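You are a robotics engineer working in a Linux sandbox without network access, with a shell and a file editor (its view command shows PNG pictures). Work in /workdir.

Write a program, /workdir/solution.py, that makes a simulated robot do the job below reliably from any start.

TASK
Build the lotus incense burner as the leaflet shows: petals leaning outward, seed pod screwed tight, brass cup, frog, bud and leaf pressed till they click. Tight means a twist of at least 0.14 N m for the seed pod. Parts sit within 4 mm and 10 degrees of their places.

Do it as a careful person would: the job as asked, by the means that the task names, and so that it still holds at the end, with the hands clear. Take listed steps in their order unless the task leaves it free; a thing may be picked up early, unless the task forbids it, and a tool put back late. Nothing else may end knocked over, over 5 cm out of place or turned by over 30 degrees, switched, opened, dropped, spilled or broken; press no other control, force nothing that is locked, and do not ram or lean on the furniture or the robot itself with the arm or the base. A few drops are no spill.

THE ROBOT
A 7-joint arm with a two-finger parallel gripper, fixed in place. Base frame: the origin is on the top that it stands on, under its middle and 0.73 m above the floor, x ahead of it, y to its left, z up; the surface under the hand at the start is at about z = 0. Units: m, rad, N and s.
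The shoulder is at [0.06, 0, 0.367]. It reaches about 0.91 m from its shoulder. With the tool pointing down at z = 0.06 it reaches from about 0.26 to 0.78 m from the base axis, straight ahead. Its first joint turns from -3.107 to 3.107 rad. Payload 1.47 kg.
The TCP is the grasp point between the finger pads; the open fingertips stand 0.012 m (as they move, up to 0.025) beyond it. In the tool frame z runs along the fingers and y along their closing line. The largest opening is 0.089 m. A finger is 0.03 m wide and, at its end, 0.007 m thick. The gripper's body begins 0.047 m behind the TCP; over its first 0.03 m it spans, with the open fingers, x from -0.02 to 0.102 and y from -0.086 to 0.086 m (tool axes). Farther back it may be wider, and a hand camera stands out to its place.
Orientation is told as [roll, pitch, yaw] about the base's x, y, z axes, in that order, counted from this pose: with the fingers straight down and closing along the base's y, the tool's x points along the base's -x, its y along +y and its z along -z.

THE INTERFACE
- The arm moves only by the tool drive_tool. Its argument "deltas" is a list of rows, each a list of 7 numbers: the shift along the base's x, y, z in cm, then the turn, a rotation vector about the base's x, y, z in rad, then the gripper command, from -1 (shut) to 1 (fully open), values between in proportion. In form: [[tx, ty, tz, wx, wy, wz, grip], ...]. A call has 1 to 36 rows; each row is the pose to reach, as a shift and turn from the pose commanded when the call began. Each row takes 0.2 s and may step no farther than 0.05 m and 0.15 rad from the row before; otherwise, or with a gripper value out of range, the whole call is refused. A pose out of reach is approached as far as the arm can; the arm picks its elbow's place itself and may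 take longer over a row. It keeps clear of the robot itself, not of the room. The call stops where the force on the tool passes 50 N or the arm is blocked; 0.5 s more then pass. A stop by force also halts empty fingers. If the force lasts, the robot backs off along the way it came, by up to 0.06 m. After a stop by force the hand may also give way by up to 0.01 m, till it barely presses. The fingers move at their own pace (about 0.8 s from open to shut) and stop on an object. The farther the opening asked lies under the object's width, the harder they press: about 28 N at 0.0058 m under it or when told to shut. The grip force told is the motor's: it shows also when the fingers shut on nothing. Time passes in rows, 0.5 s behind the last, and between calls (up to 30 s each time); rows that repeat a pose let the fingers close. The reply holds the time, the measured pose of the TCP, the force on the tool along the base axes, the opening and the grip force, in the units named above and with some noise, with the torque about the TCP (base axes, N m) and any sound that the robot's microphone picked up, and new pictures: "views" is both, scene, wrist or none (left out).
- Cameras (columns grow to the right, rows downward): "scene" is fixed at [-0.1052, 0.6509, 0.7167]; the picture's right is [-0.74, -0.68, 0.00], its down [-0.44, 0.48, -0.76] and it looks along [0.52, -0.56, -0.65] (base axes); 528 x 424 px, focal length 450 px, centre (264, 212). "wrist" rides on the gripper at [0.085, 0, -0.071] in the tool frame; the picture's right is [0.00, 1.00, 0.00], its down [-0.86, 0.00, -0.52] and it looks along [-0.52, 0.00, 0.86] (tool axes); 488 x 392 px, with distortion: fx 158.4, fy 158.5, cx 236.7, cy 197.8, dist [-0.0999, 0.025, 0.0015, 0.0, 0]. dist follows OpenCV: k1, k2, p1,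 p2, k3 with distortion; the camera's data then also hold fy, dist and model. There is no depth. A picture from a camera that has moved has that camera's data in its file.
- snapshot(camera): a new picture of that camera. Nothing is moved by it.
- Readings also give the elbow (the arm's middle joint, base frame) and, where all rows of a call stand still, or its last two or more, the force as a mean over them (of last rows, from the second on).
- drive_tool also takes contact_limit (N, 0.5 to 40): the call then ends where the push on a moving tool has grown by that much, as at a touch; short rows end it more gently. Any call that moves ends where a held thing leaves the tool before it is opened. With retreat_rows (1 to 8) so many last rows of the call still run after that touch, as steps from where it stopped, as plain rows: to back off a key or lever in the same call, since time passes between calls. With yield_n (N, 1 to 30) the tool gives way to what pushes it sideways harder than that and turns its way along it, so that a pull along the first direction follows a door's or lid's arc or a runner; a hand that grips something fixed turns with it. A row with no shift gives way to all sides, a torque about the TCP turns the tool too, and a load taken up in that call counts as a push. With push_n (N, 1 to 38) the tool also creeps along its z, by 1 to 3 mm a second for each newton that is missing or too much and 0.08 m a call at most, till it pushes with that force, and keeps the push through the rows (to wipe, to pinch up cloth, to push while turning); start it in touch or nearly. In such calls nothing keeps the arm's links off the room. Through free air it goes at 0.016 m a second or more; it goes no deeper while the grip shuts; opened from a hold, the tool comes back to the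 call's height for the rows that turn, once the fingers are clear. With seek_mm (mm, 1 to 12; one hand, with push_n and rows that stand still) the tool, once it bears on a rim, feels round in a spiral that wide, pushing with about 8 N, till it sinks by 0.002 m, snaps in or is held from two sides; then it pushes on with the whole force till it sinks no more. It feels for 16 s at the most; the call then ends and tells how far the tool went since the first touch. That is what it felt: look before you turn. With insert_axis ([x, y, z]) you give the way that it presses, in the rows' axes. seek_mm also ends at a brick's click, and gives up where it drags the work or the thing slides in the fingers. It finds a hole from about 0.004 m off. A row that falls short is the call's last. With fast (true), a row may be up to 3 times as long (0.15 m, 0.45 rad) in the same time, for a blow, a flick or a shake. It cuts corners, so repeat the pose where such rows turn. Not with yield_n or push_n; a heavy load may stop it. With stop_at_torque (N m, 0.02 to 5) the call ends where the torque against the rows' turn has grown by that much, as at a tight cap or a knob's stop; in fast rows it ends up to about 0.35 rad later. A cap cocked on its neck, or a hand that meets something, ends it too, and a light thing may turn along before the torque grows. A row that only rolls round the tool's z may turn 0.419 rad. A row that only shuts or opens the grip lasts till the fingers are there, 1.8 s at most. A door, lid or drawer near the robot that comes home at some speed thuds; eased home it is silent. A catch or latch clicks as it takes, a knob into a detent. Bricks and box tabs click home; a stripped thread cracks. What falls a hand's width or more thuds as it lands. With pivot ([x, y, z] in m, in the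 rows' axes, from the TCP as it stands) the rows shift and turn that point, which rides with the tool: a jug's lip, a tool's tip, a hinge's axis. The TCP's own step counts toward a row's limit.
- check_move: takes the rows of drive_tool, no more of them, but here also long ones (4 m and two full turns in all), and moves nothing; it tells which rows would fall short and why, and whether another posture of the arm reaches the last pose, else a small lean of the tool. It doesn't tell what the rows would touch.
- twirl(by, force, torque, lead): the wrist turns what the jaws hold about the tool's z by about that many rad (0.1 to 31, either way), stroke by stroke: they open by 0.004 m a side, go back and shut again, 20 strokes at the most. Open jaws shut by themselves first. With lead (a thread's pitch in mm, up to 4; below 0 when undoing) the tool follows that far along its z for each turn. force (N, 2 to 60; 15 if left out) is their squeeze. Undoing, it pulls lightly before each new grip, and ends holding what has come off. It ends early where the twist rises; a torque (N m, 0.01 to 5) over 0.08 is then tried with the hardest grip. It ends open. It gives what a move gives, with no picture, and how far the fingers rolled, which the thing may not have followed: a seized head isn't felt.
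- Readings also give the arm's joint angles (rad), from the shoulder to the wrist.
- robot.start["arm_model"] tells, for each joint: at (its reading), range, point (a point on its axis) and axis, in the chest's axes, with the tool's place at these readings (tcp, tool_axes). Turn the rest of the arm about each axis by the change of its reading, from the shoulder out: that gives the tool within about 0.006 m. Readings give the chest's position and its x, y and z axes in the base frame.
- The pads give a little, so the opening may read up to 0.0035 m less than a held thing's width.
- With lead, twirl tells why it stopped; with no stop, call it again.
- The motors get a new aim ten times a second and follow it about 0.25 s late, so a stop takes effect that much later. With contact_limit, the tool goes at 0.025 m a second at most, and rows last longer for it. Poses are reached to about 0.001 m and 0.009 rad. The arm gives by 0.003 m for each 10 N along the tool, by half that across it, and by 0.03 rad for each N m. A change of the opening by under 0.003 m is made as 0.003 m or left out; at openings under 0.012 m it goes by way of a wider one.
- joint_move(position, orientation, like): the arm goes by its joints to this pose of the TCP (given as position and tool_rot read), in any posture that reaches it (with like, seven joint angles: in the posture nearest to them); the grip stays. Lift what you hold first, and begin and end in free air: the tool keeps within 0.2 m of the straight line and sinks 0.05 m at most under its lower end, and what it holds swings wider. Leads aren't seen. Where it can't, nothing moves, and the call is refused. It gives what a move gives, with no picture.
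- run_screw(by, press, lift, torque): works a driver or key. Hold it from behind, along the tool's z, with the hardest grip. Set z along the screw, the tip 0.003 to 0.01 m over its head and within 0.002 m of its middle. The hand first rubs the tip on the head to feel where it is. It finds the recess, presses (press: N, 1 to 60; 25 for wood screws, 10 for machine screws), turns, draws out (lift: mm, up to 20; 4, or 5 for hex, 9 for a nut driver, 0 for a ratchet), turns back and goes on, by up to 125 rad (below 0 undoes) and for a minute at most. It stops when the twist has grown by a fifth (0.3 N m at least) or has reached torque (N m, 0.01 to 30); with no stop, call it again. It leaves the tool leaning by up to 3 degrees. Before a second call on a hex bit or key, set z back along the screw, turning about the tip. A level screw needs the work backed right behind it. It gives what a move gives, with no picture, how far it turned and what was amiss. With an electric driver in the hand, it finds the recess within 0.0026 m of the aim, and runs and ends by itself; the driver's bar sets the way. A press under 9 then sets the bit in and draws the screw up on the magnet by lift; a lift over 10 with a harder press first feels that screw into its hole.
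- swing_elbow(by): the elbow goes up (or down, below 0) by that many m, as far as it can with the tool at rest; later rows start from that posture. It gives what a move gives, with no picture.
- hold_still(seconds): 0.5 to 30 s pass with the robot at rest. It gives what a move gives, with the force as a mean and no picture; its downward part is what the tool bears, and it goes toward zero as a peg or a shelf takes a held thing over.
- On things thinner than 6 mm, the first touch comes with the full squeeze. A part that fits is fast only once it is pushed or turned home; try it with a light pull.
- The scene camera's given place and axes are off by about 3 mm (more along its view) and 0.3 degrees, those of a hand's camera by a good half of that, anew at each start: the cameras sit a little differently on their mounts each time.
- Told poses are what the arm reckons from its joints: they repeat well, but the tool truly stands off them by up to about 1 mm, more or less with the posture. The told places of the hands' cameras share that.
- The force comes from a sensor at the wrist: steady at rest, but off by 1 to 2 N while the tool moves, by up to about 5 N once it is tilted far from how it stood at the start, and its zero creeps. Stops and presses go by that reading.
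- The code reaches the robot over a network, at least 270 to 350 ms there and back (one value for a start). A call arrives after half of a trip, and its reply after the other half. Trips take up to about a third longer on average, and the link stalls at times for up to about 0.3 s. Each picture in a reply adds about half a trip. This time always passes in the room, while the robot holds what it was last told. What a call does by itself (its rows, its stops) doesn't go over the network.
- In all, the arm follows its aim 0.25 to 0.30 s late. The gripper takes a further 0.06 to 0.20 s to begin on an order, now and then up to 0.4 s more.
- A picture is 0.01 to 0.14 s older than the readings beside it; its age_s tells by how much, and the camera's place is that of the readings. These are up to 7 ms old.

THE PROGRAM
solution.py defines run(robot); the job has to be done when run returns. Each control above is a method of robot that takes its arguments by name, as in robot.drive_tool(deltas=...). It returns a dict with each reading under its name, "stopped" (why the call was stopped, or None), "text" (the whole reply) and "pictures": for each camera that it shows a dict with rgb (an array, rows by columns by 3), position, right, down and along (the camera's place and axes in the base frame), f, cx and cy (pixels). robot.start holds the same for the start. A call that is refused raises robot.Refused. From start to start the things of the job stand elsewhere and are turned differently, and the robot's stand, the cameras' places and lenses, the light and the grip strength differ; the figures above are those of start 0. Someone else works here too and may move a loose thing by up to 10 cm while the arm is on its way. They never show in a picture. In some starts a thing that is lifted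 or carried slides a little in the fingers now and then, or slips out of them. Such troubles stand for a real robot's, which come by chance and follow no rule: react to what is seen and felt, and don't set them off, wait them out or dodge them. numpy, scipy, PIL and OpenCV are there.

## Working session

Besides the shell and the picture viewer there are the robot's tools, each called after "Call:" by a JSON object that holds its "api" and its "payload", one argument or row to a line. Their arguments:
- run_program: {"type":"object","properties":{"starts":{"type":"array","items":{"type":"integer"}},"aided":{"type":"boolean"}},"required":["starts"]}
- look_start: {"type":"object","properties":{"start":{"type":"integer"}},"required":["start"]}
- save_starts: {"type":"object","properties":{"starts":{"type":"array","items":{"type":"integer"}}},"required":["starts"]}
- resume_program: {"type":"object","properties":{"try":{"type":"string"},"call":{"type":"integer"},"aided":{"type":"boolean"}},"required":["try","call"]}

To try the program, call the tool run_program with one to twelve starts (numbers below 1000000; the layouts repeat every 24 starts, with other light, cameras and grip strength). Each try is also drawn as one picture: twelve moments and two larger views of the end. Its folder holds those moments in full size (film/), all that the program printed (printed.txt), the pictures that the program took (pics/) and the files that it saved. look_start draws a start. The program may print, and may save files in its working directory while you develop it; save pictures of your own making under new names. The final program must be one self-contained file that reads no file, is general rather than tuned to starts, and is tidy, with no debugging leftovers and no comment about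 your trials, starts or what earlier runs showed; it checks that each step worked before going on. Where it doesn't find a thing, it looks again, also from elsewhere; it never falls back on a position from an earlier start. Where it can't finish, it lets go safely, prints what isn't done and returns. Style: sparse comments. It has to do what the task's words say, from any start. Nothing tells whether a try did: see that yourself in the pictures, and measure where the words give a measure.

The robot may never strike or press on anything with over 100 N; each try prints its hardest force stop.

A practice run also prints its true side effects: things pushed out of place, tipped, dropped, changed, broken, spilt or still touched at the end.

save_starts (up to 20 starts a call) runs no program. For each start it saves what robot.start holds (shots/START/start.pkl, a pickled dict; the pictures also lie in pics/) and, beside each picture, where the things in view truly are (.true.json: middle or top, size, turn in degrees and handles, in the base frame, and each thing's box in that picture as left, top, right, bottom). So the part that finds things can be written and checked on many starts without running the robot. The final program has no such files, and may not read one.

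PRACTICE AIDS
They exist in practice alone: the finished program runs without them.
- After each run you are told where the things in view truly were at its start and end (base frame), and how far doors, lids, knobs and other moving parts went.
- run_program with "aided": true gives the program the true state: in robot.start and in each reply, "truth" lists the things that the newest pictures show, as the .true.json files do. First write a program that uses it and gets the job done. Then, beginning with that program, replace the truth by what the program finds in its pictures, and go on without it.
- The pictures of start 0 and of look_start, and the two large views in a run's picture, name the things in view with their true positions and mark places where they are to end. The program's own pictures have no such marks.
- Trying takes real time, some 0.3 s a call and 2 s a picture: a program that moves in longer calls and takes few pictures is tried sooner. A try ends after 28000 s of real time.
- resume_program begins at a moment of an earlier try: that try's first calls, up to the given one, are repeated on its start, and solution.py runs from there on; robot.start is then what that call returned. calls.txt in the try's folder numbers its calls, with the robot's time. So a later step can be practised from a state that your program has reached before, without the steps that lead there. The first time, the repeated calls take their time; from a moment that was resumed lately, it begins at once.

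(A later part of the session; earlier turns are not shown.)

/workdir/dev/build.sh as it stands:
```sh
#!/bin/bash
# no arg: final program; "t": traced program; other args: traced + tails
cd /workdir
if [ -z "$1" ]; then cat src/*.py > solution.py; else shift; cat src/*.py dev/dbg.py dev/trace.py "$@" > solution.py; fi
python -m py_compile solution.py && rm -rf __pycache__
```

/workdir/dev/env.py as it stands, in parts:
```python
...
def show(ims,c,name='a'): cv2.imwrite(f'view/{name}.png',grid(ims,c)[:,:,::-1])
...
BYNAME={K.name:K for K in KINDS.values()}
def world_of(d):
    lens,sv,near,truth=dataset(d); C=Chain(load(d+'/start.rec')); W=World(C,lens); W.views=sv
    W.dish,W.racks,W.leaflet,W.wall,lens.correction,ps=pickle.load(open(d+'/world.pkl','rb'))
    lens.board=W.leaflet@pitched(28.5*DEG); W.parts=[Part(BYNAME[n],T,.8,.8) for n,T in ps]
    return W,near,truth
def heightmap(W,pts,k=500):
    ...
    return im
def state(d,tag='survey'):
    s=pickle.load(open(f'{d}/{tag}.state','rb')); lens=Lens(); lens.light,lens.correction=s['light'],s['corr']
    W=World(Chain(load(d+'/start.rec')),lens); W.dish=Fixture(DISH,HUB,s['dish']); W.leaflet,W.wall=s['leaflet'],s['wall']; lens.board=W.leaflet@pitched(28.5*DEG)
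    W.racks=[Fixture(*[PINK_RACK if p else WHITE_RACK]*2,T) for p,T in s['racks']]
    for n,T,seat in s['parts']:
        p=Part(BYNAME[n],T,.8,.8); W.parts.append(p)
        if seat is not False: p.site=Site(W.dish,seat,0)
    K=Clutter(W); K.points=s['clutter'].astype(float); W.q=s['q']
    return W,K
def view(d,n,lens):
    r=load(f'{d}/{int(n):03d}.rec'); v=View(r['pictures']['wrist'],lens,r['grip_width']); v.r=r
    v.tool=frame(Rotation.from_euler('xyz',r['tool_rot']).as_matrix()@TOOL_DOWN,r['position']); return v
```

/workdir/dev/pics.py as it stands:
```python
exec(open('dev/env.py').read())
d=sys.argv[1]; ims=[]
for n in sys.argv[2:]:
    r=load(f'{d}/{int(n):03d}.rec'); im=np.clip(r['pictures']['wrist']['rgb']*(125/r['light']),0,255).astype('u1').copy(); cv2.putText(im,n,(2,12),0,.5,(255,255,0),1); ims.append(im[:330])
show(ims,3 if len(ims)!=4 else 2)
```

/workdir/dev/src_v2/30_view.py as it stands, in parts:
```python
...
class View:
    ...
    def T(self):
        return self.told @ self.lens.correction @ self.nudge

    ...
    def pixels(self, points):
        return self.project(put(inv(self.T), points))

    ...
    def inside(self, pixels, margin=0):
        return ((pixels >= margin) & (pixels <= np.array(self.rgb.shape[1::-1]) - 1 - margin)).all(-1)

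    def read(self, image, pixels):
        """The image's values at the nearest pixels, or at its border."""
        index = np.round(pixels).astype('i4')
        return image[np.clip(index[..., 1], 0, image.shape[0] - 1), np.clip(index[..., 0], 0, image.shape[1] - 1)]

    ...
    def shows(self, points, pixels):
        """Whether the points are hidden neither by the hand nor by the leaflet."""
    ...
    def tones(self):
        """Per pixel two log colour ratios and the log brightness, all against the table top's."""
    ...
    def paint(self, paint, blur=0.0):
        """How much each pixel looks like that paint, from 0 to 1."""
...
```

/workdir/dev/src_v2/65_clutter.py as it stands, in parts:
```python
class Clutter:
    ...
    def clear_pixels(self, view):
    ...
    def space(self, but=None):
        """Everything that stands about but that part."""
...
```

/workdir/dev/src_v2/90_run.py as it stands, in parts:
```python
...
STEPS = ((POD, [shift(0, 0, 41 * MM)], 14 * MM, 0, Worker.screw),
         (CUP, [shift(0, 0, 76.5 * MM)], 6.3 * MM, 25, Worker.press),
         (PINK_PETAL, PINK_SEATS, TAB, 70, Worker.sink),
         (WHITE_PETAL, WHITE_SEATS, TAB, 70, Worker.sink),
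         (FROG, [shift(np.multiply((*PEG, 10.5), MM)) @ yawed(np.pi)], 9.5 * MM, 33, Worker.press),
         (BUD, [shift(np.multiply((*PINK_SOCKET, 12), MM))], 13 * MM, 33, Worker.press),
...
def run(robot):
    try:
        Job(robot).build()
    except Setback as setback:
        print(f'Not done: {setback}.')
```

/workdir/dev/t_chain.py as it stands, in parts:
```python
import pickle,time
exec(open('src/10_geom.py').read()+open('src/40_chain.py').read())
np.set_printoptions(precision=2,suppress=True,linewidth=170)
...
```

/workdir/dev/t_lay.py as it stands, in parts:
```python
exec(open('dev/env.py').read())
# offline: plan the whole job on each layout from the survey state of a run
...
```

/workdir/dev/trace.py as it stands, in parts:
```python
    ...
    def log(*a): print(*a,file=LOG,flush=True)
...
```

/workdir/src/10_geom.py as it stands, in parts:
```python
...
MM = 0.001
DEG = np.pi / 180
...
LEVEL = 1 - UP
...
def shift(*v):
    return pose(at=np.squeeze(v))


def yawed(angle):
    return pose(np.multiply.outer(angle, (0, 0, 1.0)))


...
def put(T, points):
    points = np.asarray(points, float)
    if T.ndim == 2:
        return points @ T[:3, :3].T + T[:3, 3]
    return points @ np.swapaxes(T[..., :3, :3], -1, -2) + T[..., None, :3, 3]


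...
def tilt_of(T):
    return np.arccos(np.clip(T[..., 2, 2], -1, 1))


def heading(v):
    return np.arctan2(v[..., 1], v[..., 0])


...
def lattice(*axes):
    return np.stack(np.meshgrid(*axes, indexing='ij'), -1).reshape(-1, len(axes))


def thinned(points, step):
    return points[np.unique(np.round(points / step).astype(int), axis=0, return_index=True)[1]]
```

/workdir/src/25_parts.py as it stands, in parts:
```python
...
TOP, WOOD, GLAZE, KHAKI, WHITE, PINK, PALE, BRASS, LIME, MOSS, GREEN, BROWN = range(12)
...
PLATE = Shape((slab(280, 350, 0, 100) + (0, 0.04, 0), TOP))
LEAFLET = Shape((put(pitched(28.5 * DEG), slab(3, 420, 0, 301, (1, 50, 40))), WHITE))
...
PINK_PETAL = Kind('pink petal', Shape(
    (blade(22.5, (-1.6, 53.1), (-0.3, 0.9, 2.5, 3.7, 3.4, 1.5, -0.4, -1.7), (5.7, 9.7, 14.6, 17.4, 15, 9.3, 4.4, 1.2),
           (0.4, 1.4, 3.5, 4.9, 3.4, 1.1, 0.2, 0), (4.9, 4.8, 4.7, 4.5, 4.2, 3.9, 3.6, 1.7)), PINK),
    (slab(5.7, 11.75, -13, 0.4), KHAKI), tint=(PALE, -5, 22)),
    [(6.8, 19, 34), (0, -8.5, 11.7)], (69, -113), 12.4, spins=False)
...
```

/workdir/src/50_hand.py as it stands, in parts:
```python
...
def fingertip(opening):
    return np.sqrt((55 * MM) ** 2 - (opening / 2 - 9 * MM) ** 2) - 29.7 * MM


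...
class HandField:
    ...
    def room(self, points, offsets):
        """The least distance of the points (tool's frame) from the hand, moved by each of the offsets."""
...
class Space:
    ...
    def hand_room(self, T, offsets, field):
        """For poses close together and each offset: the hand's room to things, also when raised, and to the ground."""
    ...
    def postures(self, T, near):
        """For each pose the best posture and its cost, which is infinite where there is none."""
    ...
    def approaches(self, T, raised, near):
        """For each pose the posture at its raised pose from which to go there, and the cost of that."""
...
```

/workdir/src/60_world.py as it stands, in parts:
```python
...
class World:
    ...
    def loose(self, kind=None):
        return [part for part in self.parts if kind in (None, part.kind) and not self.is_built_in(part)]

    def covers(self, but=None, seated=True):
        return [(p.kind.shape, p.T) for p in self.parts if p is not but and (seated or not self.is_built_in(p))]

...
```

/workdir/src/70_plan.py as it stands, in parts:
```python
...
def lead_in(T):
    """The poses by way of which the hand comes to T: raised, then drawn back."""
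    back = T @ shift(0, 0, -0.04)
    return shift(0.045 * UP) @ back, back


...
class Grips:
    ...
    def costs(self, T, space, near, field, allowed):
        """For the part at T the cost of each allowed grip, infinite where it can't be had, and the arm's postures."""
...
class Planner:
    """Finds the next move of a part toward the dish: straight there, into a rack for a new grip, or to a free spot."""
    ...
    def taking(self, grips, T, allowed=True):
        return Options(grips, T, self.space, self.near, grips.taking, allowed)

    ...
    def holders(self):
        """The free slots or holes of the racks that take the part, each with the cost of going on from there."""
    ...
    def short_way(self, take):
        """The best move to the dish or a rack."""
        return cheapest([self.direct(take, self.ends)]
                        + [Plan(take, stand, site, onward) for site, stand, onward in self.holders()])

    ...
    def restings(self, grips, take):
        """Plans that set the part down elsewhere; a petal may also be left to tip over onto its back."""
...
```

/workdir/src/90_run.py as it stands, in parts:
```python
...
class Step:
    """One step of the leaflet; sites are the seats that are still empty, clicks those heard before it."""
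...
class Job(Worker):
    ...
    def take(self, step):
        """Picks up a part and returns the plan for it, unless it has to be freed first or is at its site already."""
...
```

```bash
cd /workdir && export OMP_NUM_THREADS=1 OPENBLAS_NUM_THREADS=1; python - <<'E'
s=open('src/10_geom.py').read()
s=s.replace("return points[np.unique(np.round(points / step).astype(int), axis=0, return_index=True)[1]]","return points[np.unique(np.round(points / step).astype(int) @ (1 << 40, 1 << 20, 1), return_index=True)[1]]")
open('src/10_geom.py','w').write(s)
E
cat > /tmp/t.py <<'E'
exec(open('dev/env.py').read())
import cProfile,pstats
W,K=state('runs/018_start30'); st=Step(W.dish,0,*STEPS[2])
for p in W.loose(PINK_PETAL):
    t0=time.time(); P=Planner(K,st,p,W.q); take=P.taking(P.grips,p.T); b=P.short_way(take)
    if np.isfinite(b.cost):
        L=inv(b.site.T)@b.leave[0]; print(p.heart*1000,f'take {take.costs.min():.1f} short {b.cost:.1f} lean {180-tilt_of(b.take[0])/DEG:.0f} {180-tilt_of(b.leave[0])/DEG:.0f}',L[0,0]>0,put(inv(L),P.grips.hold)*1000,f'{time.time()-t0:.1f}s',[round(float(o),1) for _,_,o in P.holders()],[round(float(s.costs.min()),1) for _,s,_ in P.holders()])
    else: print(p.heart*1000,'inf',take.costs.min())
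print([round(float(e.costs.min()),1) for e in P.ends])
p=W.loose(PINK_PETAL)[0]; P=Planner(K,st,p,W.q)
cProfile.run('P.restings(P.grips,P.taking(P.grips,p.T))','/tmp/prof'); pstats.Stats('/tmp/prof').sort_stats('cumtime').print_stats(14)
E
timeout 200 python /tmp/t.py | cut -c1-220 | grep -v '^$'
```

```text
[   5.45 -524.73    5.34] inf 0.6976416035315629
[ 163.39 -483.09    5.84] inf 1.754489568395769
[ 280.6  -577.33    5.68] inf 1.3009995250224617
[-130.   -223.4     6.17] take 1.4 short 2.3 lean 56 12 False [-11.     0.    21.52] 4.8s [1.8, 1.8, 1.8, 1.8, 2.4, 2.5, 1.8, 1.7] [0.3, 0.4, 0.3, 0.4, 0.8, 0.7, 0.4, 0.4]
[ 106.68 -266.39   43.78] take 0.4 short 0.3 lean 14 12 True [-0.   -0.   13.72] 5.7s [1.8, 1.8, 1.8, 1.8, 1.8, 1.8, 2.4, 2.5, 1.8, 1.7] [0.3, 0.4, 0.3, 0.4, 0.4, 0.4, 0.8, 0.7, 0.4, 0.4]
[0.2, 0.5, 0.3, 0.3, 0.5]
Fri Jan  1 01:43:58 2027    /tmp/prof
         2791263 function calls (2791178 primitive calls) in 9.033 seconds
   Ordered by: cumulative time
   List reduced from 231 to 14 due to restriction <14>
   ncalls  tottime  percall  cumtime  percall filename:lineno(function)
        1    0.000    0.000    9.033    9.033 {built-in method builtins.exec}
        1    0.000    0.000    9.033    9.033 <string>:1(<module>)
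       53    0.002    0.000    8.929    0.168 src:1355(__init__)
        1    0.001    0.001    8.925    8.925 src:1456(restings)
       53    0.010    0.000    8.922    0.168 src:1331(costs)
       44    0.004    0.000    6.014    0.137 src:816(approaches)
       27    0.000    0.000    5.980    0.221 src:1392(taking)
       44    0.035    0.001    5.322    0.121 src:795(postures)
        9    0.000    0.000    4.794    0.533 src:1429(short_way)
        9    0.000    0.000    4.782    0.531 src:1411(holders)
      396    0.758    0.002    4.749    0.012 src:645(solve)
       26    0.000    0.000    2.948    0.113 src:1395(leaving)
       44    0.067    0.002    2.866    0.065 src:762(hand_room)
     6481    1.364    0.000    2.015    0.000 src:632(forward)
```

```bash
cd /workdir && export OMP_NUM_THREADS=1 OPENBLAS_NUM_THREADS=1; cat > /tmp/t.py <<'E'
exec(open('dev/env.py').read())
W,K=state('runs/018_start30'); st=Step(W.dish,0,*STEPS[2]); G=st.grips[0]
def row(o,tag):
    c=o.costs.min(1).reshape(-1,2)
    for s in (0,1): print(f'{tag:>14}',s,''.join('.' if not np.isfinite(x) else str(min(int(x),9)) for x in c[:,s]))
print(' '*17+''.join('|' if abs(l)%30<1 else ' ' for l in np.arange(-120,121,6)))
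for p in W.loose(PINK_PETAL)[:3]:
    P=Planner(K,st,p,W.q); take=P.taking(G,p.T); row(take,f'take y{heading(p.T[:3,0])/DEG:.0f}')
for site,stand,on in P.holders()[:4]: row(stand,f'rack y{heading(site.T[:3,0])/DEG:.0f}')
row(P.ends[0],'dish')
c=G.fits.any(1).reshape(-1,2); print(' '*17+''.join('x' if x else '.' for x in c[:,0]))
for l in range(0,41):
    i=2*l+1
    if take.open[i-1:i+1].any() and P.holders()[0][1].open[i-1:i+1].any():
        f=lambda o:' '.join(f'{G.offsets[j,0]*1000:.0f}/{(G.offsets[j,2]+fingertip(G.width))*1000:.0f}' for j in np.flatnonzero(o.open[i])[::3][:9])
        print(round(G.lean[i]/DEG),'take',f(take),'| rack',f(P.holders()[0][1]))
E
timeout 200 python /tmp/t.py | cut -c1-220
```

```text
                 |    |    |    |    |    |    |    |    |
    take y-168 0 ....1100011..............................
    take y-168 1 ...211...................................
     take y172 0 ........1................................
     take y172 1 .........................................
     take y-77 0 ......11112..............................
     take y-77 1 ......21.................................
     rack y-45 0 ............963110000000011..............
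     rack y-45 1 ............32211111000..................
     rack y135 0 .................0000.111122.............
     rack y135 1 .............11100000.111247.............
     rack y-45 0 ............96321...000000112............
     rack y-45 1 ..............221...10000245.............
     rack y135 0 .............4310000....112..............
     rack y135 1 ............110000001...12479............
          dish 0 ...........9952100001.222................
          dish 1 ...........1111111....222................
                 xxxxxxxxxxxxxxxxxxxxxxxxxxxxxxxxxxxxxxxxx
```

```bash
cd /workdir && export OMP_NUM_THREADS=1 OPENBLAS_NUM_THREADS=1; cat > /tmp/t.py <<'E'
exec(open('dev/env.py').read())
W,K=state('runs/018_start30'); st=Step(W.dish,0,*STEPS[2]); G=st.grips[0]
def why(P,T,field,leans):
    for l in leans:
        i=np.flatnonzero(np.abs(G.lean/DEG-l)<1); poses=T@G.turns[i]; room,floor=P.space.hand_room(poses,G.offsets,field)
        ok=(room>.9*MM)&(floor>-.5*MM)&G.fits[i]
        q,c=P.space.postures(poses@shift(0,0,-.018),W.q); _,c2=P.space.approaches(poses@shift(0,0,-.018),lead_in(poses)[0],W.q)
        print(l,'room',room.max(1)*1000,'floor',floor.max(1)*1000,'ok',ok.sum(1),'fits',G.fits[i].sum(1),'post',c,c2)
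p=W.loose(PINK_PETAL)[0]; P=Planner(K,st,p,W.q); why(P,p.T,G.taking,(-60,-54,-48,-36))
for k in (0,1): why(P,P.holders()[k][0].T,G.leaving,(-48,-54,-60))
near=K.points[norm((K.points-p.heart)*LEVEL,axis=1)<.15]; print(len(near),len(K.points),near[::max(len(near)//8,1)])
E
timeout 200 python /tmp/t.py | cut -c1-220
```

```text
-60 room [ 7.18 -4.  ] floor [4.05 4.05] ok [15  0] fits [72 72] post [1.64 1.32] [1.64 1.32]
-54 room [-3. -4.] floor [3.7 3.7] ok [0 0] fits [72 72] post [inf inf] [inf inf]
-48 room [-4. -4.] floor [3.39 3.39] ok [0 0] fits [72 72] post [inf inf] [inf inf]
-36 room [-4. -4.] floor [2.9 2.9] ok [0 0] fits [72 72] post [inf inf] [inf inf]
-48 room [16.01 16.01] floor [12.87 14.08] ok [42 47] fits [72 72] post [ inf 3.76] [ inf 3.76]
-54 room [ 0.   16.01] floor [-0.56 14.02] ok [ 0 44] fits [72 72] post [inf inf] [inf inf]
-60 room [ 0.   16.01] floor [-13.55  14.01] ok [ 0 43] fits [72 72] post [inf inf] [inf inf]
-48 room [0. 0.] floor [-6.96 14.07] ok [0 0] fits [72 72] post [inf inf] [inf inf]
-54 room [0. 0.] floor [-20.39  14.01] ok [0 0] fits [72 72] post [inf inf] [inf inf]
-60 room [0. 0.] floor [-33.39  14.  ] ok [0 0] fits [72 72] post [inf inf] [inf inf]
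710 22814 [[-0.14 -0.56  0.01]
 [-0.12 -0.53  0.04]
 [-0.11 -0.53  0.1 ]
 [-0.09 -0.54  0.13]
 [-0.07 -0.63  0.01]
 [-0.05 -0.6   0.07]
 [-0.03 -0.64  0.01]
 [-0.   -0.66  0.02]
 [ 0.03 -0.67  0.13]]
```

```bash
cd /workdir && export OMP_NUM_THREADS=1 OPENBLAS_NUM_THREADS=1; python - <<'E'
s=open('dev/env.py').read()
a,b=s.index("def world_of"),s.index("def state(")
s=s[:a]+'''def heightmap(W,pts,k=400):
    im=np.zeros((int(.9*k),int(1.5*k),3),'u1'); F=inv(shift(W.dish.T[:3,3])@yawed(heading(W.wall[:3,0])))
    def px(p): q=put(F,p); return np.c_[(.75-q[:,1])*k,(.45-q[:,0])*k].astype(int)
    pts=pts[np.argsort(pts[:,2])]
    cols=cv2.applyColorMap(np.clip(pts[:,2:]/.17*255,0,255).astype('u1'),cv2.COLORMAP_JET)[:,0,::-1]
    for p,c in zip(px(pts),cols): cv2.circle(im,tuple(map(int,p)),2,tuple(map(int,c)),-1)
    for sh,T in W.covers()+[(f.shape,f.T) for f in [W.dish,*W.racks]]+[(LEAFLET,W.leaflet),(PLATE,np.eye(4))]:
        cv2.polylines(im,[cv2.convexHull(px(put(T,sh.hull)).astype('i4'))],True,(255,255,255))
    cv2.circle(im,tuple(map(int,px(W.chain.foot[None])[0])),int(.066*k),(255,0,255))
    return im
'''+s[b:]
open('dev/env.py','w').write(s)
E
cat > /tmp/t.py <<'E'
exec(open('dev/env.py').read())
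ims=[]
for d in ('runs/018_start30','runs/018_start31','runs/018_start33'):
    W,K=state(d); ims.append(cv2.resize(heightmap(W,K.points),(488,293),interpolation=cv2.INTER_AREA))
d='runs/018_start30'; W,K=state(d)
V=[view(d,n,W.lens) for n in range(14)]; V.sort(key=lambda v:v.T[1,3])
for v in V[:3]:
    im=np.clip(v.rgb*(125/v.lens.light),0,255).astype('u1'); c=K.clear_pixels(v); im[~c]=im[~c]*(1,.6,.6); ims.append(im[:293])
show(ims,3)
E
timeout 200 python /tmp/t.py | cut -c1-220
```

```text
(no output)
```

View /workdir/view/a.png

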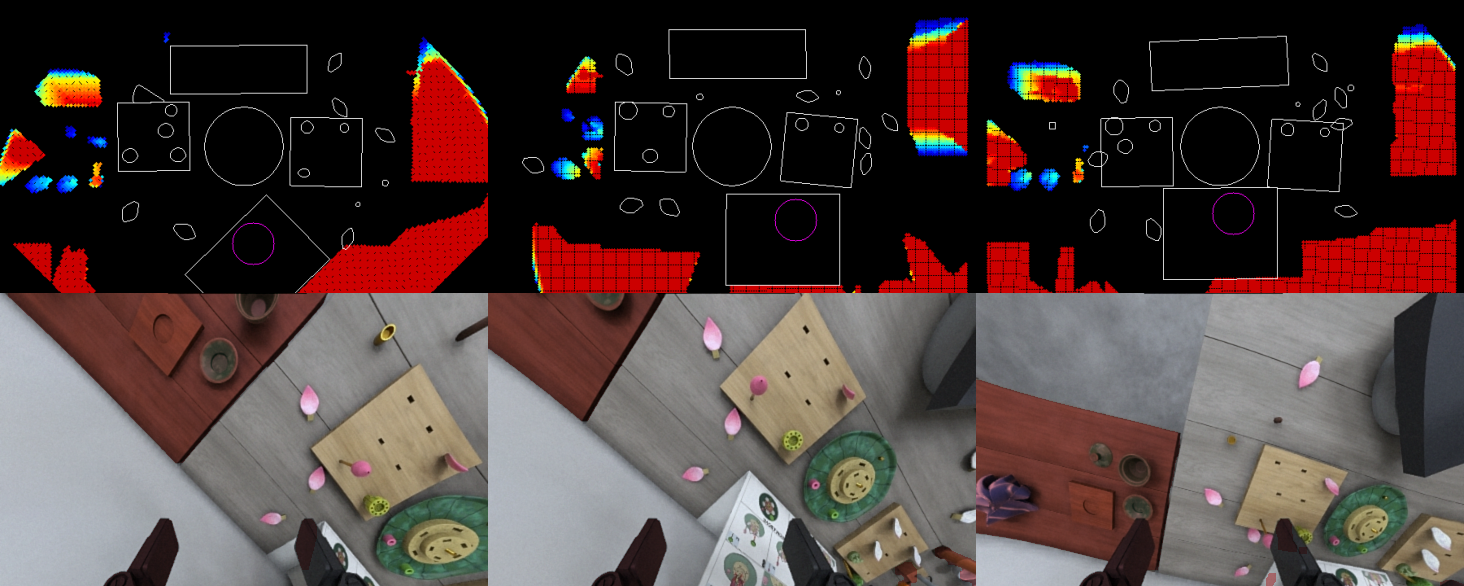

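```bash
cd /workdir && export OMP_NUM_THREADS=1 OPENBLAS_NUM_THREADS=1; cat > /tmp/t.py <<'E'
exec(open('dev/env.py').read())
for d in ('runs/018_start30','runs/018_start31','runs/018_start33','runs/017_start31'):
    W,K=state(d); F=shift(W.dish.T[:3,3])@yawed(heading(W.wall[:3,0])); P=put(F,lattice(np.arange(0,.3,.01),np.arange(-.72,-.56,.01),[0])); T=[];B=[]
    for n in range(14):
        v=view(d,n,W.lens); at=v.pixels(P); ok=v.shows(P,at)&v.inside(at,3); T.append(v.read(v.tones(),at)[ok]); B.append(v.read(v.paint(BROWN,.7),at)[ok])
    T=np.vstack(T); print(d,len(T),np.percentile(heading(T)/DEG,(10,50,90)),np.percentile(norm(T[:,:2],axis=1),(10,50,90)),np.percentile(T[:,2],(10,50,90)),(np.concatenate(B)>.3).mean())
E
timeout 200 python /tmp/t.py | cut -c1-220
cat > dev/e_late.py <<'E'
STEPS = STEPS[:2] + STEPS[4:]
E
dev/build.sh t dev/e_late.py
```

```text
runs/018_start30 1555 [-144.95  -45.97  -38.93] [0.16 0.21 0.36] [-0.91 -0.5  -0.34] 0.45401929260450163
runs/018_start31 2423 [-140.1   -44.34  -35.79] [0.12 0.18 0.31] [-0.92 -0.45 -0.31] 0.5555096987205943
runs/018_start33 1362 [-137.98  -46.7   -39.17] [0.16 0.22 0.35] [-0.95 -0.45 -0.29] 0.3370044052863436
runs/017_start31 2660 [-142.38  -44.2   -35.99] [0.12 0.18 0.31] [-0.9  -0.44 -0.32] 0.5522556390977443
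```

Call:
{"api": "run_program", "payload": {
  "starts": [30,31,33,34]
}}

```text
start 30: the program ran to its end; ended at 1006 s after 431 calls; force stops 0; side effects: none; picture: runs/019_start30/film.png
truly, at the start (base frame, m): lotus leaf dish middle [0.294, -0.191, 0.028], turned -139.0 degrees; small pink petal middle [0.106, -0.265, 0.039], turned -45.0 degrees; small pink petal middle [-0.132, -0.22, 0.005], turned -62.0 degrees; small pink petal middle [0.281, -0.573, 0.005], turned -76.0 degrees; small pink petal middle [0.011, -0.525, 0.005], turned -168.0 degrees; small pink petal middle [0.17, -0.484, 0.005], turned 172.0 degrees; large white petal middle [0.521, 0.078, 0.037], turned -44.0 degrees; large white petal middle [0.235, 0.122, 0.006], turned -162.0 degrees; large white petal middle [0.418, -0.029, 0.037], turned -44.0 degrees; large white petal middle [0.397, 0.2, 0.006], turned 100.0 degrees; large white petal middle [0.498, -0.054, 0.037], turned -44.0 degrees; incense cone middle [-0.08, -0.315, 0.017], turned -174.0 degrees; seed pod middle [0.199, -0.371, 0.041], turned 45.0 degrees; brass incense cup middle [-0.092, -0.422, 0.01], turned -13.0 degrees; lotus bud middle [0.118, -0.45, 0.066], turned -135.0 degrees; lotus leaf middle [0.604, -0.092, 0.015], turned 173.0 degrees
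truly, at the end (base frame, m): lotus leaf dish middle [0.281, -0.174, 0.028], turned -174.0 degrees; small pink petal middle [0.106, -0.265, 0.039], turned -45.0 degrees; small pink petal middle [-0.132, -0.22, 0.005], turned -62.0 degrees; small pink petal middle [0.281, -0.573, 0.005], turned -76.0 degrees; small pink petal middle [0.011, -0.525, 0.005], turned -168.0 degrees; small pink petal middle [0.17, -0.484, 0.005], turned 172.0 degrees; large white petal middle [0.521, 0.078, 0.037], turned -44.0 degrees; large white petal middle [0.235, 0.122, 0.006], turned -162.0 degrees; large white petal middle [0.418, -0.029, 0.037], turned -44.0 degrees; large white petal middle [0.498, -0.054, 0.037], turned -44.0 degrees; incense cone middle [0.282, -0.174, 0.105], turned -30.0 degrees; seed pod middle [0.281, -0.174, 0.062], turned 46.0 degrees; brass incense cup middle [0.281, -0.174, 0.086], turned 119.0 degrees; lotus bud middle [0.235, -0.256, 0.072], turned -135.0 degrees; lotus leaf middle [0.344, -0.244, 0.056], turned 179.0 degrees; burner frog middle [0.271, -0.087, 0.027], turned 179.0 degrees

start 31: the program ran to its end; ended at 1562 s after 682 calls; force stops 0; side effects: fountain spout tipped; fountain spout was pushed out of place; picture: runs/019_start31/film.png
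truly, at the start (base frame, m): lotus leaf dish middle [0.287, 0.198, 0.028], turned -90.0 degrees; small pink petal middle [0.361, -0.289, 0.005], turned -138.0 degrees; small pink petal middle [0.312, -0.211, 0.005], turned -162.0 degrees; small pink petal middle [0.531, -0.211, 0.005], turned 8.0 degrees; small pink petal middle [0.235, -0.215, 0.004], turned 167.0 degrees; small pink petal middle [0.442, -0.036, 0.005], turned -97.0 degrees; large white petal middle [0.106, 0.508, 0.006], turned 102.0 degrees; large white petal middle [0.259, 0.449, 0.037], turned -1.0 degrees; large white petal middle [0.1, 0.39, 0.006], turned 51.0 degrees; large white petal middle [0.541, 0.53, 0.006], turned 31.0 degrees; large white petal middle [0.333, 0.411, 0.037], turned -1.0 degrees; incense cone middle [0.453, -0.13, 0.017], turned -156.0 degrees; seed pod middle [0.356, -0.017, 0.041], turned 84.0 degrees; brass incense cup middle [0.439, 0.296, 0.01], turned 78.0 degrees; lotus bud middle [0.345, -0.13, 0.066], turned -96.0 degrees; lotus leaf middle [0.396, 0.517, 0.05], turned -91.0 degrees
truly, at the end (base frame, m): lotus leaf dish middle [0.287, 0.197, 0.028], turned -89.0 degrees; small pink petal middle [0.361, -0.289, 0.005], turned -138.0 degrees; small pink petal middle [0.312, -0.211, 0.005], turned -162.0 degrees; small pink petal middle [0.531, -0.211, 0.005], turned 8.0 degrees; small pink petal middle [0.235, -0.215, 0.004], turned 167.0 degrees; small pink petal middle [0.442, -0.036, 0.005], turned -97.0 degrees; large white petal middle [0.106, 0.508, 0.006], turned 102.0 degrees; large white petal middle [0.259, 0.449, 0.037], turned -1.0 degrees; large white petal middle [0.1, 0.39, 0.006], turned 51.0 degrees; large white petal middle [0.541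, 0.53, 0.006], turned 31.0 degrees; large white petal middle [0.333, 0.411, 0.037], turned -1.0 degrees; incense cone middle [0.287, 0.196, 0.105], turned -93.0 degrees; seed pod middle [0.287, 0.197, 0.062], turned 122.0 degrees; brass incense cup middle [0.287, 0.197, 0.086], turned 70.0 degrees; lotus bud middle [0.364, 0.142, 0.072], turned -70.0 degrees; lotus leaf middle [0.363, 0.252, 0.056], turned -110.0 degrees
Not done: the incense cone and the steps after it.

start 33: the program ran to its end; ended at 1784 s after 706 calls; force stops 0; side effects: none; picture: runs/019_start33/film.png
truly, at the start (base frame, m): lotus leaf dish middle [0.269, 0.04, 0.028], turned -93.0 degrees; small pink petal middle [0.524, -0.269, 0.005], turned -141.0 degrees; small pink petal middle [0.418, -0.332, 0.005], turned 21.0 degrees; small pink petal middle [0.335, -0.333, 0.024], turned 127.0 degrees; small pink petal middle [0.379, -0.266, 0.005], turned 152.0 degrees; large white petal middle [0.232, 0.416, 0.021], turned -66.0 degrees; large white petal middle [0.04, 0.418, 0.006], turned 165.0 degrees; large white petal middle [0.012, 0.247, 0.006], turned -156.0 degrees; large white petal middle [0.271, 0.332, 0.037], turned 0.0 degrees; large white petal middle [0.441, 0.343, 0.006], turned 12.0 degrees; incense cone middle [0.397, -0.2, 0.017], turned -138.0 degrees; seed pod middle [0.319, -0.168, 0.041], turned 86.0 degrees; brass incense cup middle [0.446, -0.364, 0.01], turned -101.0 degrees; lotus bud middle [0.311, -0.281, 0.066], turned -94.0 degrees; lotus leaf middle [0.333, 0.365, 0.05], turned -90.0 degrees; burner frog middle [0.333, 0.24, 0.036], turned -90.0 degrees
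truly, at the end (base frame, m): lotus leaf dish middle [0.267, 0.04, 0.028], turned -94.0 degrees; small pink petal middle [0.524, -0.269, 0.005], turned -141.0 degrees; small pink petal middle [0.418, -0.332, 0.005], turned 21.0 degrees; small pink petal middle [0.335, -0.333, 0.024], turned 127.0 degrees; small pink petal middle [0.067, -0.347, 0.005], turned -101.0 degrees; small pink petal middle [0.379, -0.266, 0.005], turned 152.0 degrees; large white petal middle [0.232, 0.416, 0.021], turned -66.0 degrees; large white petal middle [0.04, 0.418, 0.006], turned 165.0 degrees; large white petal middle [0.012, 0.247, 0.006], turned -156.0 degrees; large white petal middle [0.271, 0.332, 0.037], turned 0.0 degrees; large white petal middle [0.441, 0.343, 0.006], turned 12.0 degrees; incense cone middle [0.397, -0.2, 0.017], turned -138.0 degrees; seed pod middle [0.267, 0.04, 0.062], turned 147.0 degrees; brass incense cup middle [0.186, -0.297, 0.029], turned -28.0 degrees; lotus bud middle [0.311, -0.284, 0.065], turned -95.0 degrees; lotus leaf middle [0.333, 0.365, 0.05], turned -90.0 degrees
Not done: the brass cup and the steps after it.

start 34: the program ran to its end; ended at 1737 s after 835 calls; force stops 0; side effects: none; picture: runs/019_start34/film.png
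truly, at the start (base frame, m): lotus leaf dish middle [0.34, 0.184, 0.028], turned -85.0 degrees; small pink petal middle [0.31, -0.254, 0.005], turned -144.0 degrees; small pink petal middle [0.238, -0.085, 0.039], turned 0.0 degrees; small pink petal middle [0.169, -0.19, 0.005], turned -118.0 degrees; small pink petal middle [0.491, -0.043, 0.005], turned 136.0 degrees; small pink petal middle [0.551, -0.143, 0.005], turned 71.0 degrees; large white petal middle [0.246, 0.519, 0.037], turned 0.0 degrees; large white petal middle [0.032, 0.463, 0.006], turned 86.0 degrees; large white petal middle [0.065, 0.345, 0.006], turned -24.0 degrees; large white petal middle [0.321, 0.482, 0.037], turned 0.0 degrees; large white petal middle [0.321, 0.408, 0.037], turned 0.0 degrees; incense cone middle [0.495, -0.142, 0.017], turned 17.0 degrees; seed pod middle [0.378, -0.025, 0.041], turned 90.0 degrees; brass incense cup middle [0.458, -0.05, 0.01], turned 80.0 degrees; lotus bud middle [0.378, -0.138, 0.066], turned -90.0 degrees; lotus leaf middle [0.475, 0.496, 0.015], turned -113.0 degrees
truly, at the end (base frame, m): lotus leaf dish middle [0.338, 0.181, 0.028], turned -85.0 degrees; small pink petal middle [0.31, -0.254, 0.005], turned -144.0 degrees; small pink petal middle [0.238, -0.085, 0.039], turned 0.0 degrees; small pink petal middle [0.169, -0.19, 0.005], turned -118.0 degrees; small pink petal middle [0.491, -0.043, 0.005], turned 136.0 degrees; small pink petal middle [0.551, -0.143, 0.005], turned 71.0 degrees; large white petal middle [0.246, 0.519, 0.037], turned 0.0 degrees; large white petal middle [0.032, 0.463, 0.006], turned 86.0 degrees; large white petal middle [0.065, 0.345, 0.006], turned -24.0 degrees; large white petal middle [0.321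, 0.482, 0.037], turned 0.0 degrees; large white petal middle [0.321, 0.408, 0.037], turned 0.0 degrees; incense cone middle [0.495, -0.142, 0.017], turned 17.0 degrees; seed pod middle [0.338, 0.181, 0.062], turned 128.0 degrees; brass incense cup middle [0.338, 0.181, 0.086], turned 51.0 degrees; lotus bud middle [0.418, 0.132, 0.072], turned -75.0 degrees; lotus leaf middle [0.41, 0.242, 0.057], turned -64.0 degrees
Not done: the leaf and the steps after it.
```

```bash
cd /workdir && cat runs/019_start30/log.txt | cut -c1-110 | awk '!/^   #/ || /L9/ ' | head -120
```

```text
survey 61.0 2 se92/1 bu79/3 le75/74 fr77/1 pi89/70 pi87/69 pi92/69 pi83/68 pi82/2 wh93/51 wh88/50 wh92/0 wh90/
#16 c35 t94 seed pod 198,-369,20 t1 y117 m0.89 v2
  plan 0.1 dish 293,-191,41 t0 y-49 lean 9 8 pad 0,-0,13  out 1s
  held #19 w36.3 s0.81 0.9,1.0,12.8 0,-1,-0
#28 c60 t145 seed pod 292,-190,46 t1 y153 m0.78 v2
  down #29 lean 0 part -1.0,1.2,4.7 r 0.3,1.4,-156.6
     fingers rolled: 9.006
     fingers rolled: 9.006
     fingers rolled: 1.047 stopped: the twist at the wrist rose to the torque asked for
TICK seed pod #30 c72 t260
#33 c76 t269 brass cup -93,-421,-0 t0 y-25 m0.79 v2
  plan 0.7 dish 292,-191,76 t0 y-49 lean 7 8 pad 0,-0,23  out 1s
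! #35 c85 advance the brass cup slipped out
  found #38 -93,-420,-0 t1 y-88 m0.78
#41 c96 t312 brass cup -93,-419,-0 t1 y109 m0.79 v2
  plan 0.7 dish 292,-191,76 t0 y-49 lean 8 8 pad 0,-0,23  out 1s
  held #44 w18.1 s0.73 -0.3,1.5,22.4 -0,1,-0
! #47 c116 advance the dish or rack is not where it was
  replan 0.0 dish 282,-175,76 t0 y-84 lean None 8 pad -1,1,22  out 0s
   #55 h0.4 -0.5,-3.2 r -4.4,-0.2 s81 f91 F -0,0,2 L9
#69 c148 t412 brass cup 282,-174,80 t0 y-123 m0.59 v2
  confirm #69 -0.3,0.1,-1.9
  down #70 lean 0 part 0.2,1.4,1.3 r 2.1,-1.9,-38.7
    press 3 282.0,-174.7,96.4 F 0,0,0
    press 14 282.6,-174.8,96.4 F -0,0,1
     heard: snap
    press 26 281.9,-174.6,95.3 F -1,1,2
TICK brass cup #70 c159 t438
#73 c163 t445 frog 529,-110,20 t0 y148 m0.81 v2
  plan 1.1 dish 271,-87,11 t0 y96 lean 15 15 pad 8,-0,22  in 1s
  held #76 w33.2 s0.66 9.5,0.9,21.4 1,1,6
#85 c189 t502 frog 272,-87,11 t3 y93 m0.79 v2
  down #86 lean 10 part 0.3,-1.3,1.0 r 0.1,-3.5,-5.0
    press 3 276.0,-90.4,41.9 F 0,-0,0
    press 14 276.5,-90.4,41.7 F 0,0,2
     heard: snap
    press 26 276.6,-90.7,40.6 F -0,0,3
TICK frog #86 c201 t532
#89 c205 t541 bud 120,-447,3 t3 y154 m0.80 v2
  plan 0.1 dish 234,-257,12 t0 y-84 lean 9 8 pad 0,0,14  out 1s
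  held #92 w25.6 s0.93 0.4,1.3,13.4 1,0,-1
#101 c230 t595 bud 234,-256,9 t0 y-142 m0.60 v2
  plan 0.1 dish 234,-256,12 t0 y-84 lean 8 8 pad 0,0,14  out 1s
  confirm #101 -0.3,-0.3,2.1
  held #104 w25.6 s0.82 -0.3,1.3,13.5 0,-1,0
#113 c255 t646 bud 235,-255,10 t0 y-145 m0.62 v2
  down #114 lean 0 part -0.7,1.6,-1.5 r 0.6,0.4,-61.3
    press 3 234.2,-256.1,134.0 F -0,0,0
     heard: snap
    press 14 236.8,-259.7,133.3 F -1,0,0
TICK bud #114 c265 t670
#117 c269 t679 leaf 565,-114,3 t75 y29 m0.77 v2
  plan 3.5 rack 120,-447,3 t0 y-45 lean 19 75 pad 8,0,14  out 2s
  held #120 w53.1 s0.89 9.0,0.7,13.4 -1,-0,1
! #162 c342 advance the leaf does not go in
  replan 3.5 rack 615,-20,3 t0 y-44 lean None 76 pad 8,1,12  in 2s
#172 c366 t867 leaf 612,-25,3 t2 y-83 m0.74 v2
  plan 0.0 dish 343,-244,11 t0 y-84 lean 2 0 pad 0,0,11  in 1s
  confirm #174 0.5,0.3,1.3
  held #175 w52.7 s0.62 3.5,0.4,10.1 -0,3,-1
#186 c394 t921 leaf 345,-243,13 t2 y-103 m0.67 v2
  confirm #186 -0.3,-0.1,-1.3
  down #187 lean 0 part -2.1,7.9,1.1 r 6.3,2.7,-19.8
    press 3 342.1,-245.7,102.2 F -0,-0,0
    press 14 352.9,-245.8,103.6 F -0,0,-0
     heard: snap
    press 26 353.7,-247.1,101.2 F 1,0,1
TICK leaf #187 c406 t952
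#190 c410 t959 incense cone -81,-315,-0 t1 y31 m0.91 v2
  plan 0.4 dish 281,-175,85 t0 y-84 lean 15 15 pad -0,0,23  in 0s
  held #193 w12.0 s0.86 -0.3,1.5,22.9 1,-2,-1
  seated #199 s0.91 0.7,-1.5,2.8 r 4.0,2.7,0.0
TICK incense cone #199 c432 t1006
DONE
end 1005.9 cpu 96 mem 373
```

```bash
cd /workdir && cat > dev/l.sh <<'E'
#!/bin/bash
# l.sh 019/31 [from-pattern] [lines]: log without the observation lines
awk '!/^   #/ && !/fingers rolled: 9/' runs/${1/\//_start}/log.txt | awk -v p="${2:-.}" '$0~p{f=1} f' | head -${3:-70} | cut -c1-${W:-120}
E
chmod +x dev/l.sh; dev/l.sh 019/33 . 60; echo; dev/l.sh 019/31 "TICK brass" 62
```

```text
survey 56.9 2 se88/0 bu79/3 le77/1 fr80/1 pi83/69 pi88/70 pi85/65 pi86/69 pi86/70 wh94/51 wh90/51 wh82/24 wh90/1 wh88/51
#16 c35 t93 seed pod 317,-168,21 t2 y-158 m0.88 v2
  plan -0.3 dish 268,40,41 t0 y-3 lean 9 8 pad -0,-0,13  out 1s
  held #19 w36.8 s0.82 0.0,1.0,13.0 1,0,2
#28 c60 t146 seed pod 267,40,45 t1 y-106 m0.76 v2
  down #29 lean 0 part -0.2,0.7,4.5 r -0.2,-0.9,-103.4
     fingers rolled: 0.524 stopped: the twist at the wrist rose to the torque asked for
TICK seed pod #30 c72 t252
#33 c77 t262 brass cup 445,-363,-1 t1 y-119 m0.50 v2
  plan 0.8 dish 268,40,76 t0 y-4 lean 23 23 pad 8,0,23  out 1s
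  held #36 w17.7 s0.93 7.4,1.0,22.5 1,5,-3
! #39 c95 advance the brass cup slid in the fingers
  replan 0.2 dish 267,40,76 t0 y-4 lean None 30 pad 7,1,24  out 0s
#48 c112 t334 brass cup 261,37,96 t93 y117 m0.57 v2
  plan 6.1 spot 187,-296,22 t0 y0 lean 32 67 pad 0,-0,23  out 8s
! #50 c119 advance the brass cup has moved
#53 c129 t377 brass cup 323,555,9 t89 y-2 m0.59 v2
  plan 21.4 spot 305,522,11 t90 y-80 lean 1 0 pad 0,0,19  in 36s
! drag -28,-48,0
  confirm #54 -1.3,0.3,0.5
    press 3 329.2,555.8,14.7 F 0,0,1
    press 8 316.0,533.7,14.6 F -0,-1,2
#57 c144 t438 brass cup 313,540,9 t90 y21 m0.51 v2
  plan 21.9 spot 176,341,31 t90 y-120 lean 8 8 pad 0,-0,20  out 35s
#59 c148 t475 brass cup 259,39,95 t94 y113 m0.56 v2
  plan 6.8 spot 187,-296,22 t0 y0 lean 57 38 pad 8,0,23  out 8s
  confirm #61 -0.4,-0.0,-1.5
  held #62 w17.7 s0.33 10.4,-0.7,25.6 4,-6,3
  found #68 183,-310,29 t90 y-111 m0.76
#71 c178 t548 brass cup 183,-311,29 t90 y-125 m0.78 v2
  plan 5.4 spot 187,-296,22 t0 y0 lean 23 67 pad 0,-0,22  out 7s
  held #74 w17.7 s0.63 -0.1,0.3,21.3 -0,0,-0
  found #80 187,-294,39 t179 y66 m0.72
#83 c211 t625 brass cup 187,-295,39 t178 y66 m0.74 v2
  plan 8.3 spot 191,-289,31 t90 y-120 lean 23 68 pad -8,0,22  in 11s
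  held #86 w17.7 s0.88 -8.3,1.0,21.3 2,-1,-0
  found #92 181,-307,29 t90 y-108 m0.74
#95 c246 t709 brass cup 180,-307,29 t90 y-140 m0.78 v2
  plan 5.6 spot 187,-296,22 t0 y0 lean 23 67 pad 0,-0,22  out 7s
  held #98 w17.7 s0.67 0.4,0.0,21.1 -0,-0,-1
  found #104 187,-294,39 t179 y71 m0.72
#107 c281 t788 brass cup 187,-294,38 t180 y72 m0.71 v2
  plan 8.2 spot 191,-289,31 t90 y-120 lean 23 68 pad -8,0,22  in 8s
  held #110 w18.0 s0.92 -7.8,0.7,22.2 -1,-2,1
  found #116 181,-306,29 t90 y-103 m0.76
#119 c312 t862 brass cup 181,-306,29 t90 y91 m0.79 v2
  plan 5.6 spot 187,-296,22 t0 y0 lean 22 67 pad 0,-0,22  out 7s
  held #122 w18.0 s0.71 1.4,0.3,19.6 0,2,-1
  found #128 187,-293,39 t180 y71 m0.72
#131 c345 t939 brass cup 187,-293,38 t178 y71 m0.67 v2
  plan 8.2 spot 191,-289,31 t90 y-120 lean 25 68 pad -8,0,21  in 8s
  held #134 w18.0 s0.90 -8.1,0.9,20.4 -2,-1,1
  found #140 182,-307,29 t90 y-94 m0.76
#143 c378 t1016 brass cup 182,-307,29 t90 y-141 m0.78 v2
  plan 5.6 spot 187,-296,22 t0 y0 lean 23 67 pad 0,-0,22  out 6s
  held #146 w18.0 s0.69 0.4,0.2,21.3 0,1,0
  found #152 187,-295,39 t180 y71 m0.72
#155 c411 t1092 brass cup 188,-295,39 t179 y72 m0.54 v2
  plan 8.3 spot 191,-289,31 t90 y-120 lean 23 68 pad -8,0,22  in 11s
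  held #158 w17.7 s0.85 -7.7,1.1,22.2 -0,-2,-0

TICK brass cup #45 c112 t329
#48 c116 t336 frog 394,393,20 t1 y179 m0.80 v2
  plan 0.8 dish 198,196,11 t0 y-179 lean 15 15 pad 8,0,22  in 1s
  held #51 w34.0 s0.68 6.9,-0.2,23.5 -0,3,0
#61 c144 t398 frog 198,196,12 t3 y173 m0.78 v2
  plan 1.3 dish 198,196,10 t0 y-179 lean 17 15 pad 8,-0,22  in 1s
! #63 c152 advance the frog has moved
#66 c159 t431 frog 198,196,12 t5 y171 m0.77 v2
  plan 2.2 dish 198,196,10 t0 y-179 lean 20 15 pad -8,0,22  out 1s
  held #69 w33.2 s0.64 -8.0,0.2,21.8 2,3,-2
! #74 c178 advance the frog slid in the fingers
  replan -0.0 dish 198,196,10 t0 y-180 lean None 13 pad -9,0,22  out 0s
#85 c200 t518 frog 197,196,11 t12 y173 m0.74 v2
  plan 6.6 spot 431,-198,1 t0 y120 lean 12 0 pad 0,0,22  out 6s
  held #88 w33.2 s0.63 -0.0,0.4,21.0 2,-6,-11
  found #94 431,-199,0 t0 y-24 m0.75
#97 c232 t586 frog 431,-199,0 t1 y132 m0.77 v2
  plan 0.0 dish 198,196,11 t0 y-179 lean 16 15 pad -8,0,22  out 1s
  held #100 w33.2 s0.82 -8.9,-0.2,21.9 -3,6,5
! #104 c253 advance the frog slid in the fingers
  replan 2.0 spot 431,-198,1 t0 y120 lean None 9 pad -9,0,23  out 5s
  found #111 432,-197,0 t1 y143 m0.79
#114 c277 t685 frog 431,-197,1 t2 y132 m0.77 v2
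  plan -0.4 dish 198,196,10 t0 y-179 lean 17 15 pad 8,0,22  in 0s
  held #117 w33.6 s0.53 8.3,-0.1,23.2 -0,7,5
#126 c304 t744 frog 198,196,12 t3 y174 m0.79 v2
  down #127 lean 0 part 0.1,-0.5,2.5 r 0.2,-4.1,-5.3
    press 3 200.6,196.4,44.1 F 0,0,-0
    press 14 200.6,196.3,43.9 F -0,1,3
     heard: snap
    press 26 200.4,196.3,42.7 F -1,0,2
TICK frog #127 c315 t771
#130 c319 t778 bud 344,-128,3 t3 y-125 m0.77 v2
  plan 0.1 dish 363,142,12 t0 y1 lean 8 7 pad 0,0,14  out 1s
  held #133 w25.6 s0.84 -0.3,-0.4,13.7 1,-0,2
#142 c344 t830 bud 363,143,11 t0 y-103 m0.63 v2
  down #143 lean 0 part 0.7,0.6,0.4 r 0.2,-0.3,-104.4
    press 3 362.7,143.2,134.4 F 0,0,0
     heard: snap
    press 14 366.1,144.8,133.1 F -0,-0,1
TICK bud #143 c354 t854
#146 c358 t863 leaf 399,518,3 t2 y42 m0.75 v2
  plan 0.0 dish 361,253,11 t0 y1 lean 2 0 pad -0,-0,11  out 1s
  held #149 w53.6 s0.82 0.2,-0.5,9.9 2,-0,-0
#158 c383 t918 leaf 360,254,13 t1 y21 m0.63 v2
  down #159 lean 0 part -2.4,1.2,1.2 r 0.9,0.9,20.5
    press 3 361.4,252.6,102.7 F 0,0,1
    press 14 362.0,253.9,102.4 F 1,0,1
     heard: snap
    press 26 361.2,253.3,101.2 F 0,-0,1
TICK leaf #159 c394 t945
#162 c398 t952 incense cone 452,-129,-0 t1 y-135 m0.81 v2
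  plan 0.5 dish 286,197,85 t0 y0 lean 8 8 pad 0,0,23  out 0s
  held #165 w12.0 s0.90 -0.4,-0.2,22.6 0,-4,2
  seated #174 s0.79 -1.3,-1.0,4.1 r 3.6,-3.7,-0.1
! #176 forgot incense cone 287,197,79 t0 y0
! #176 c429 advance the incense cone is not where it was
! #178 forgot incense cone 302,168,4 t24 y-130
! #178 c434 advance the incense cone is not where it was
! #204 c488 search_for the incense cone is nowhere to be seen
! #204 c488 advance the incense cone is nowhere to be seen
! #230 c541 search_for the incense cone is nowhere to be seen
```

```bash
cd /workdir && export OMP_NUM_THREADS=1; python dev/pics.py runs/019_start30 29 30 31 34 46 47
```

```text
(no output)
```

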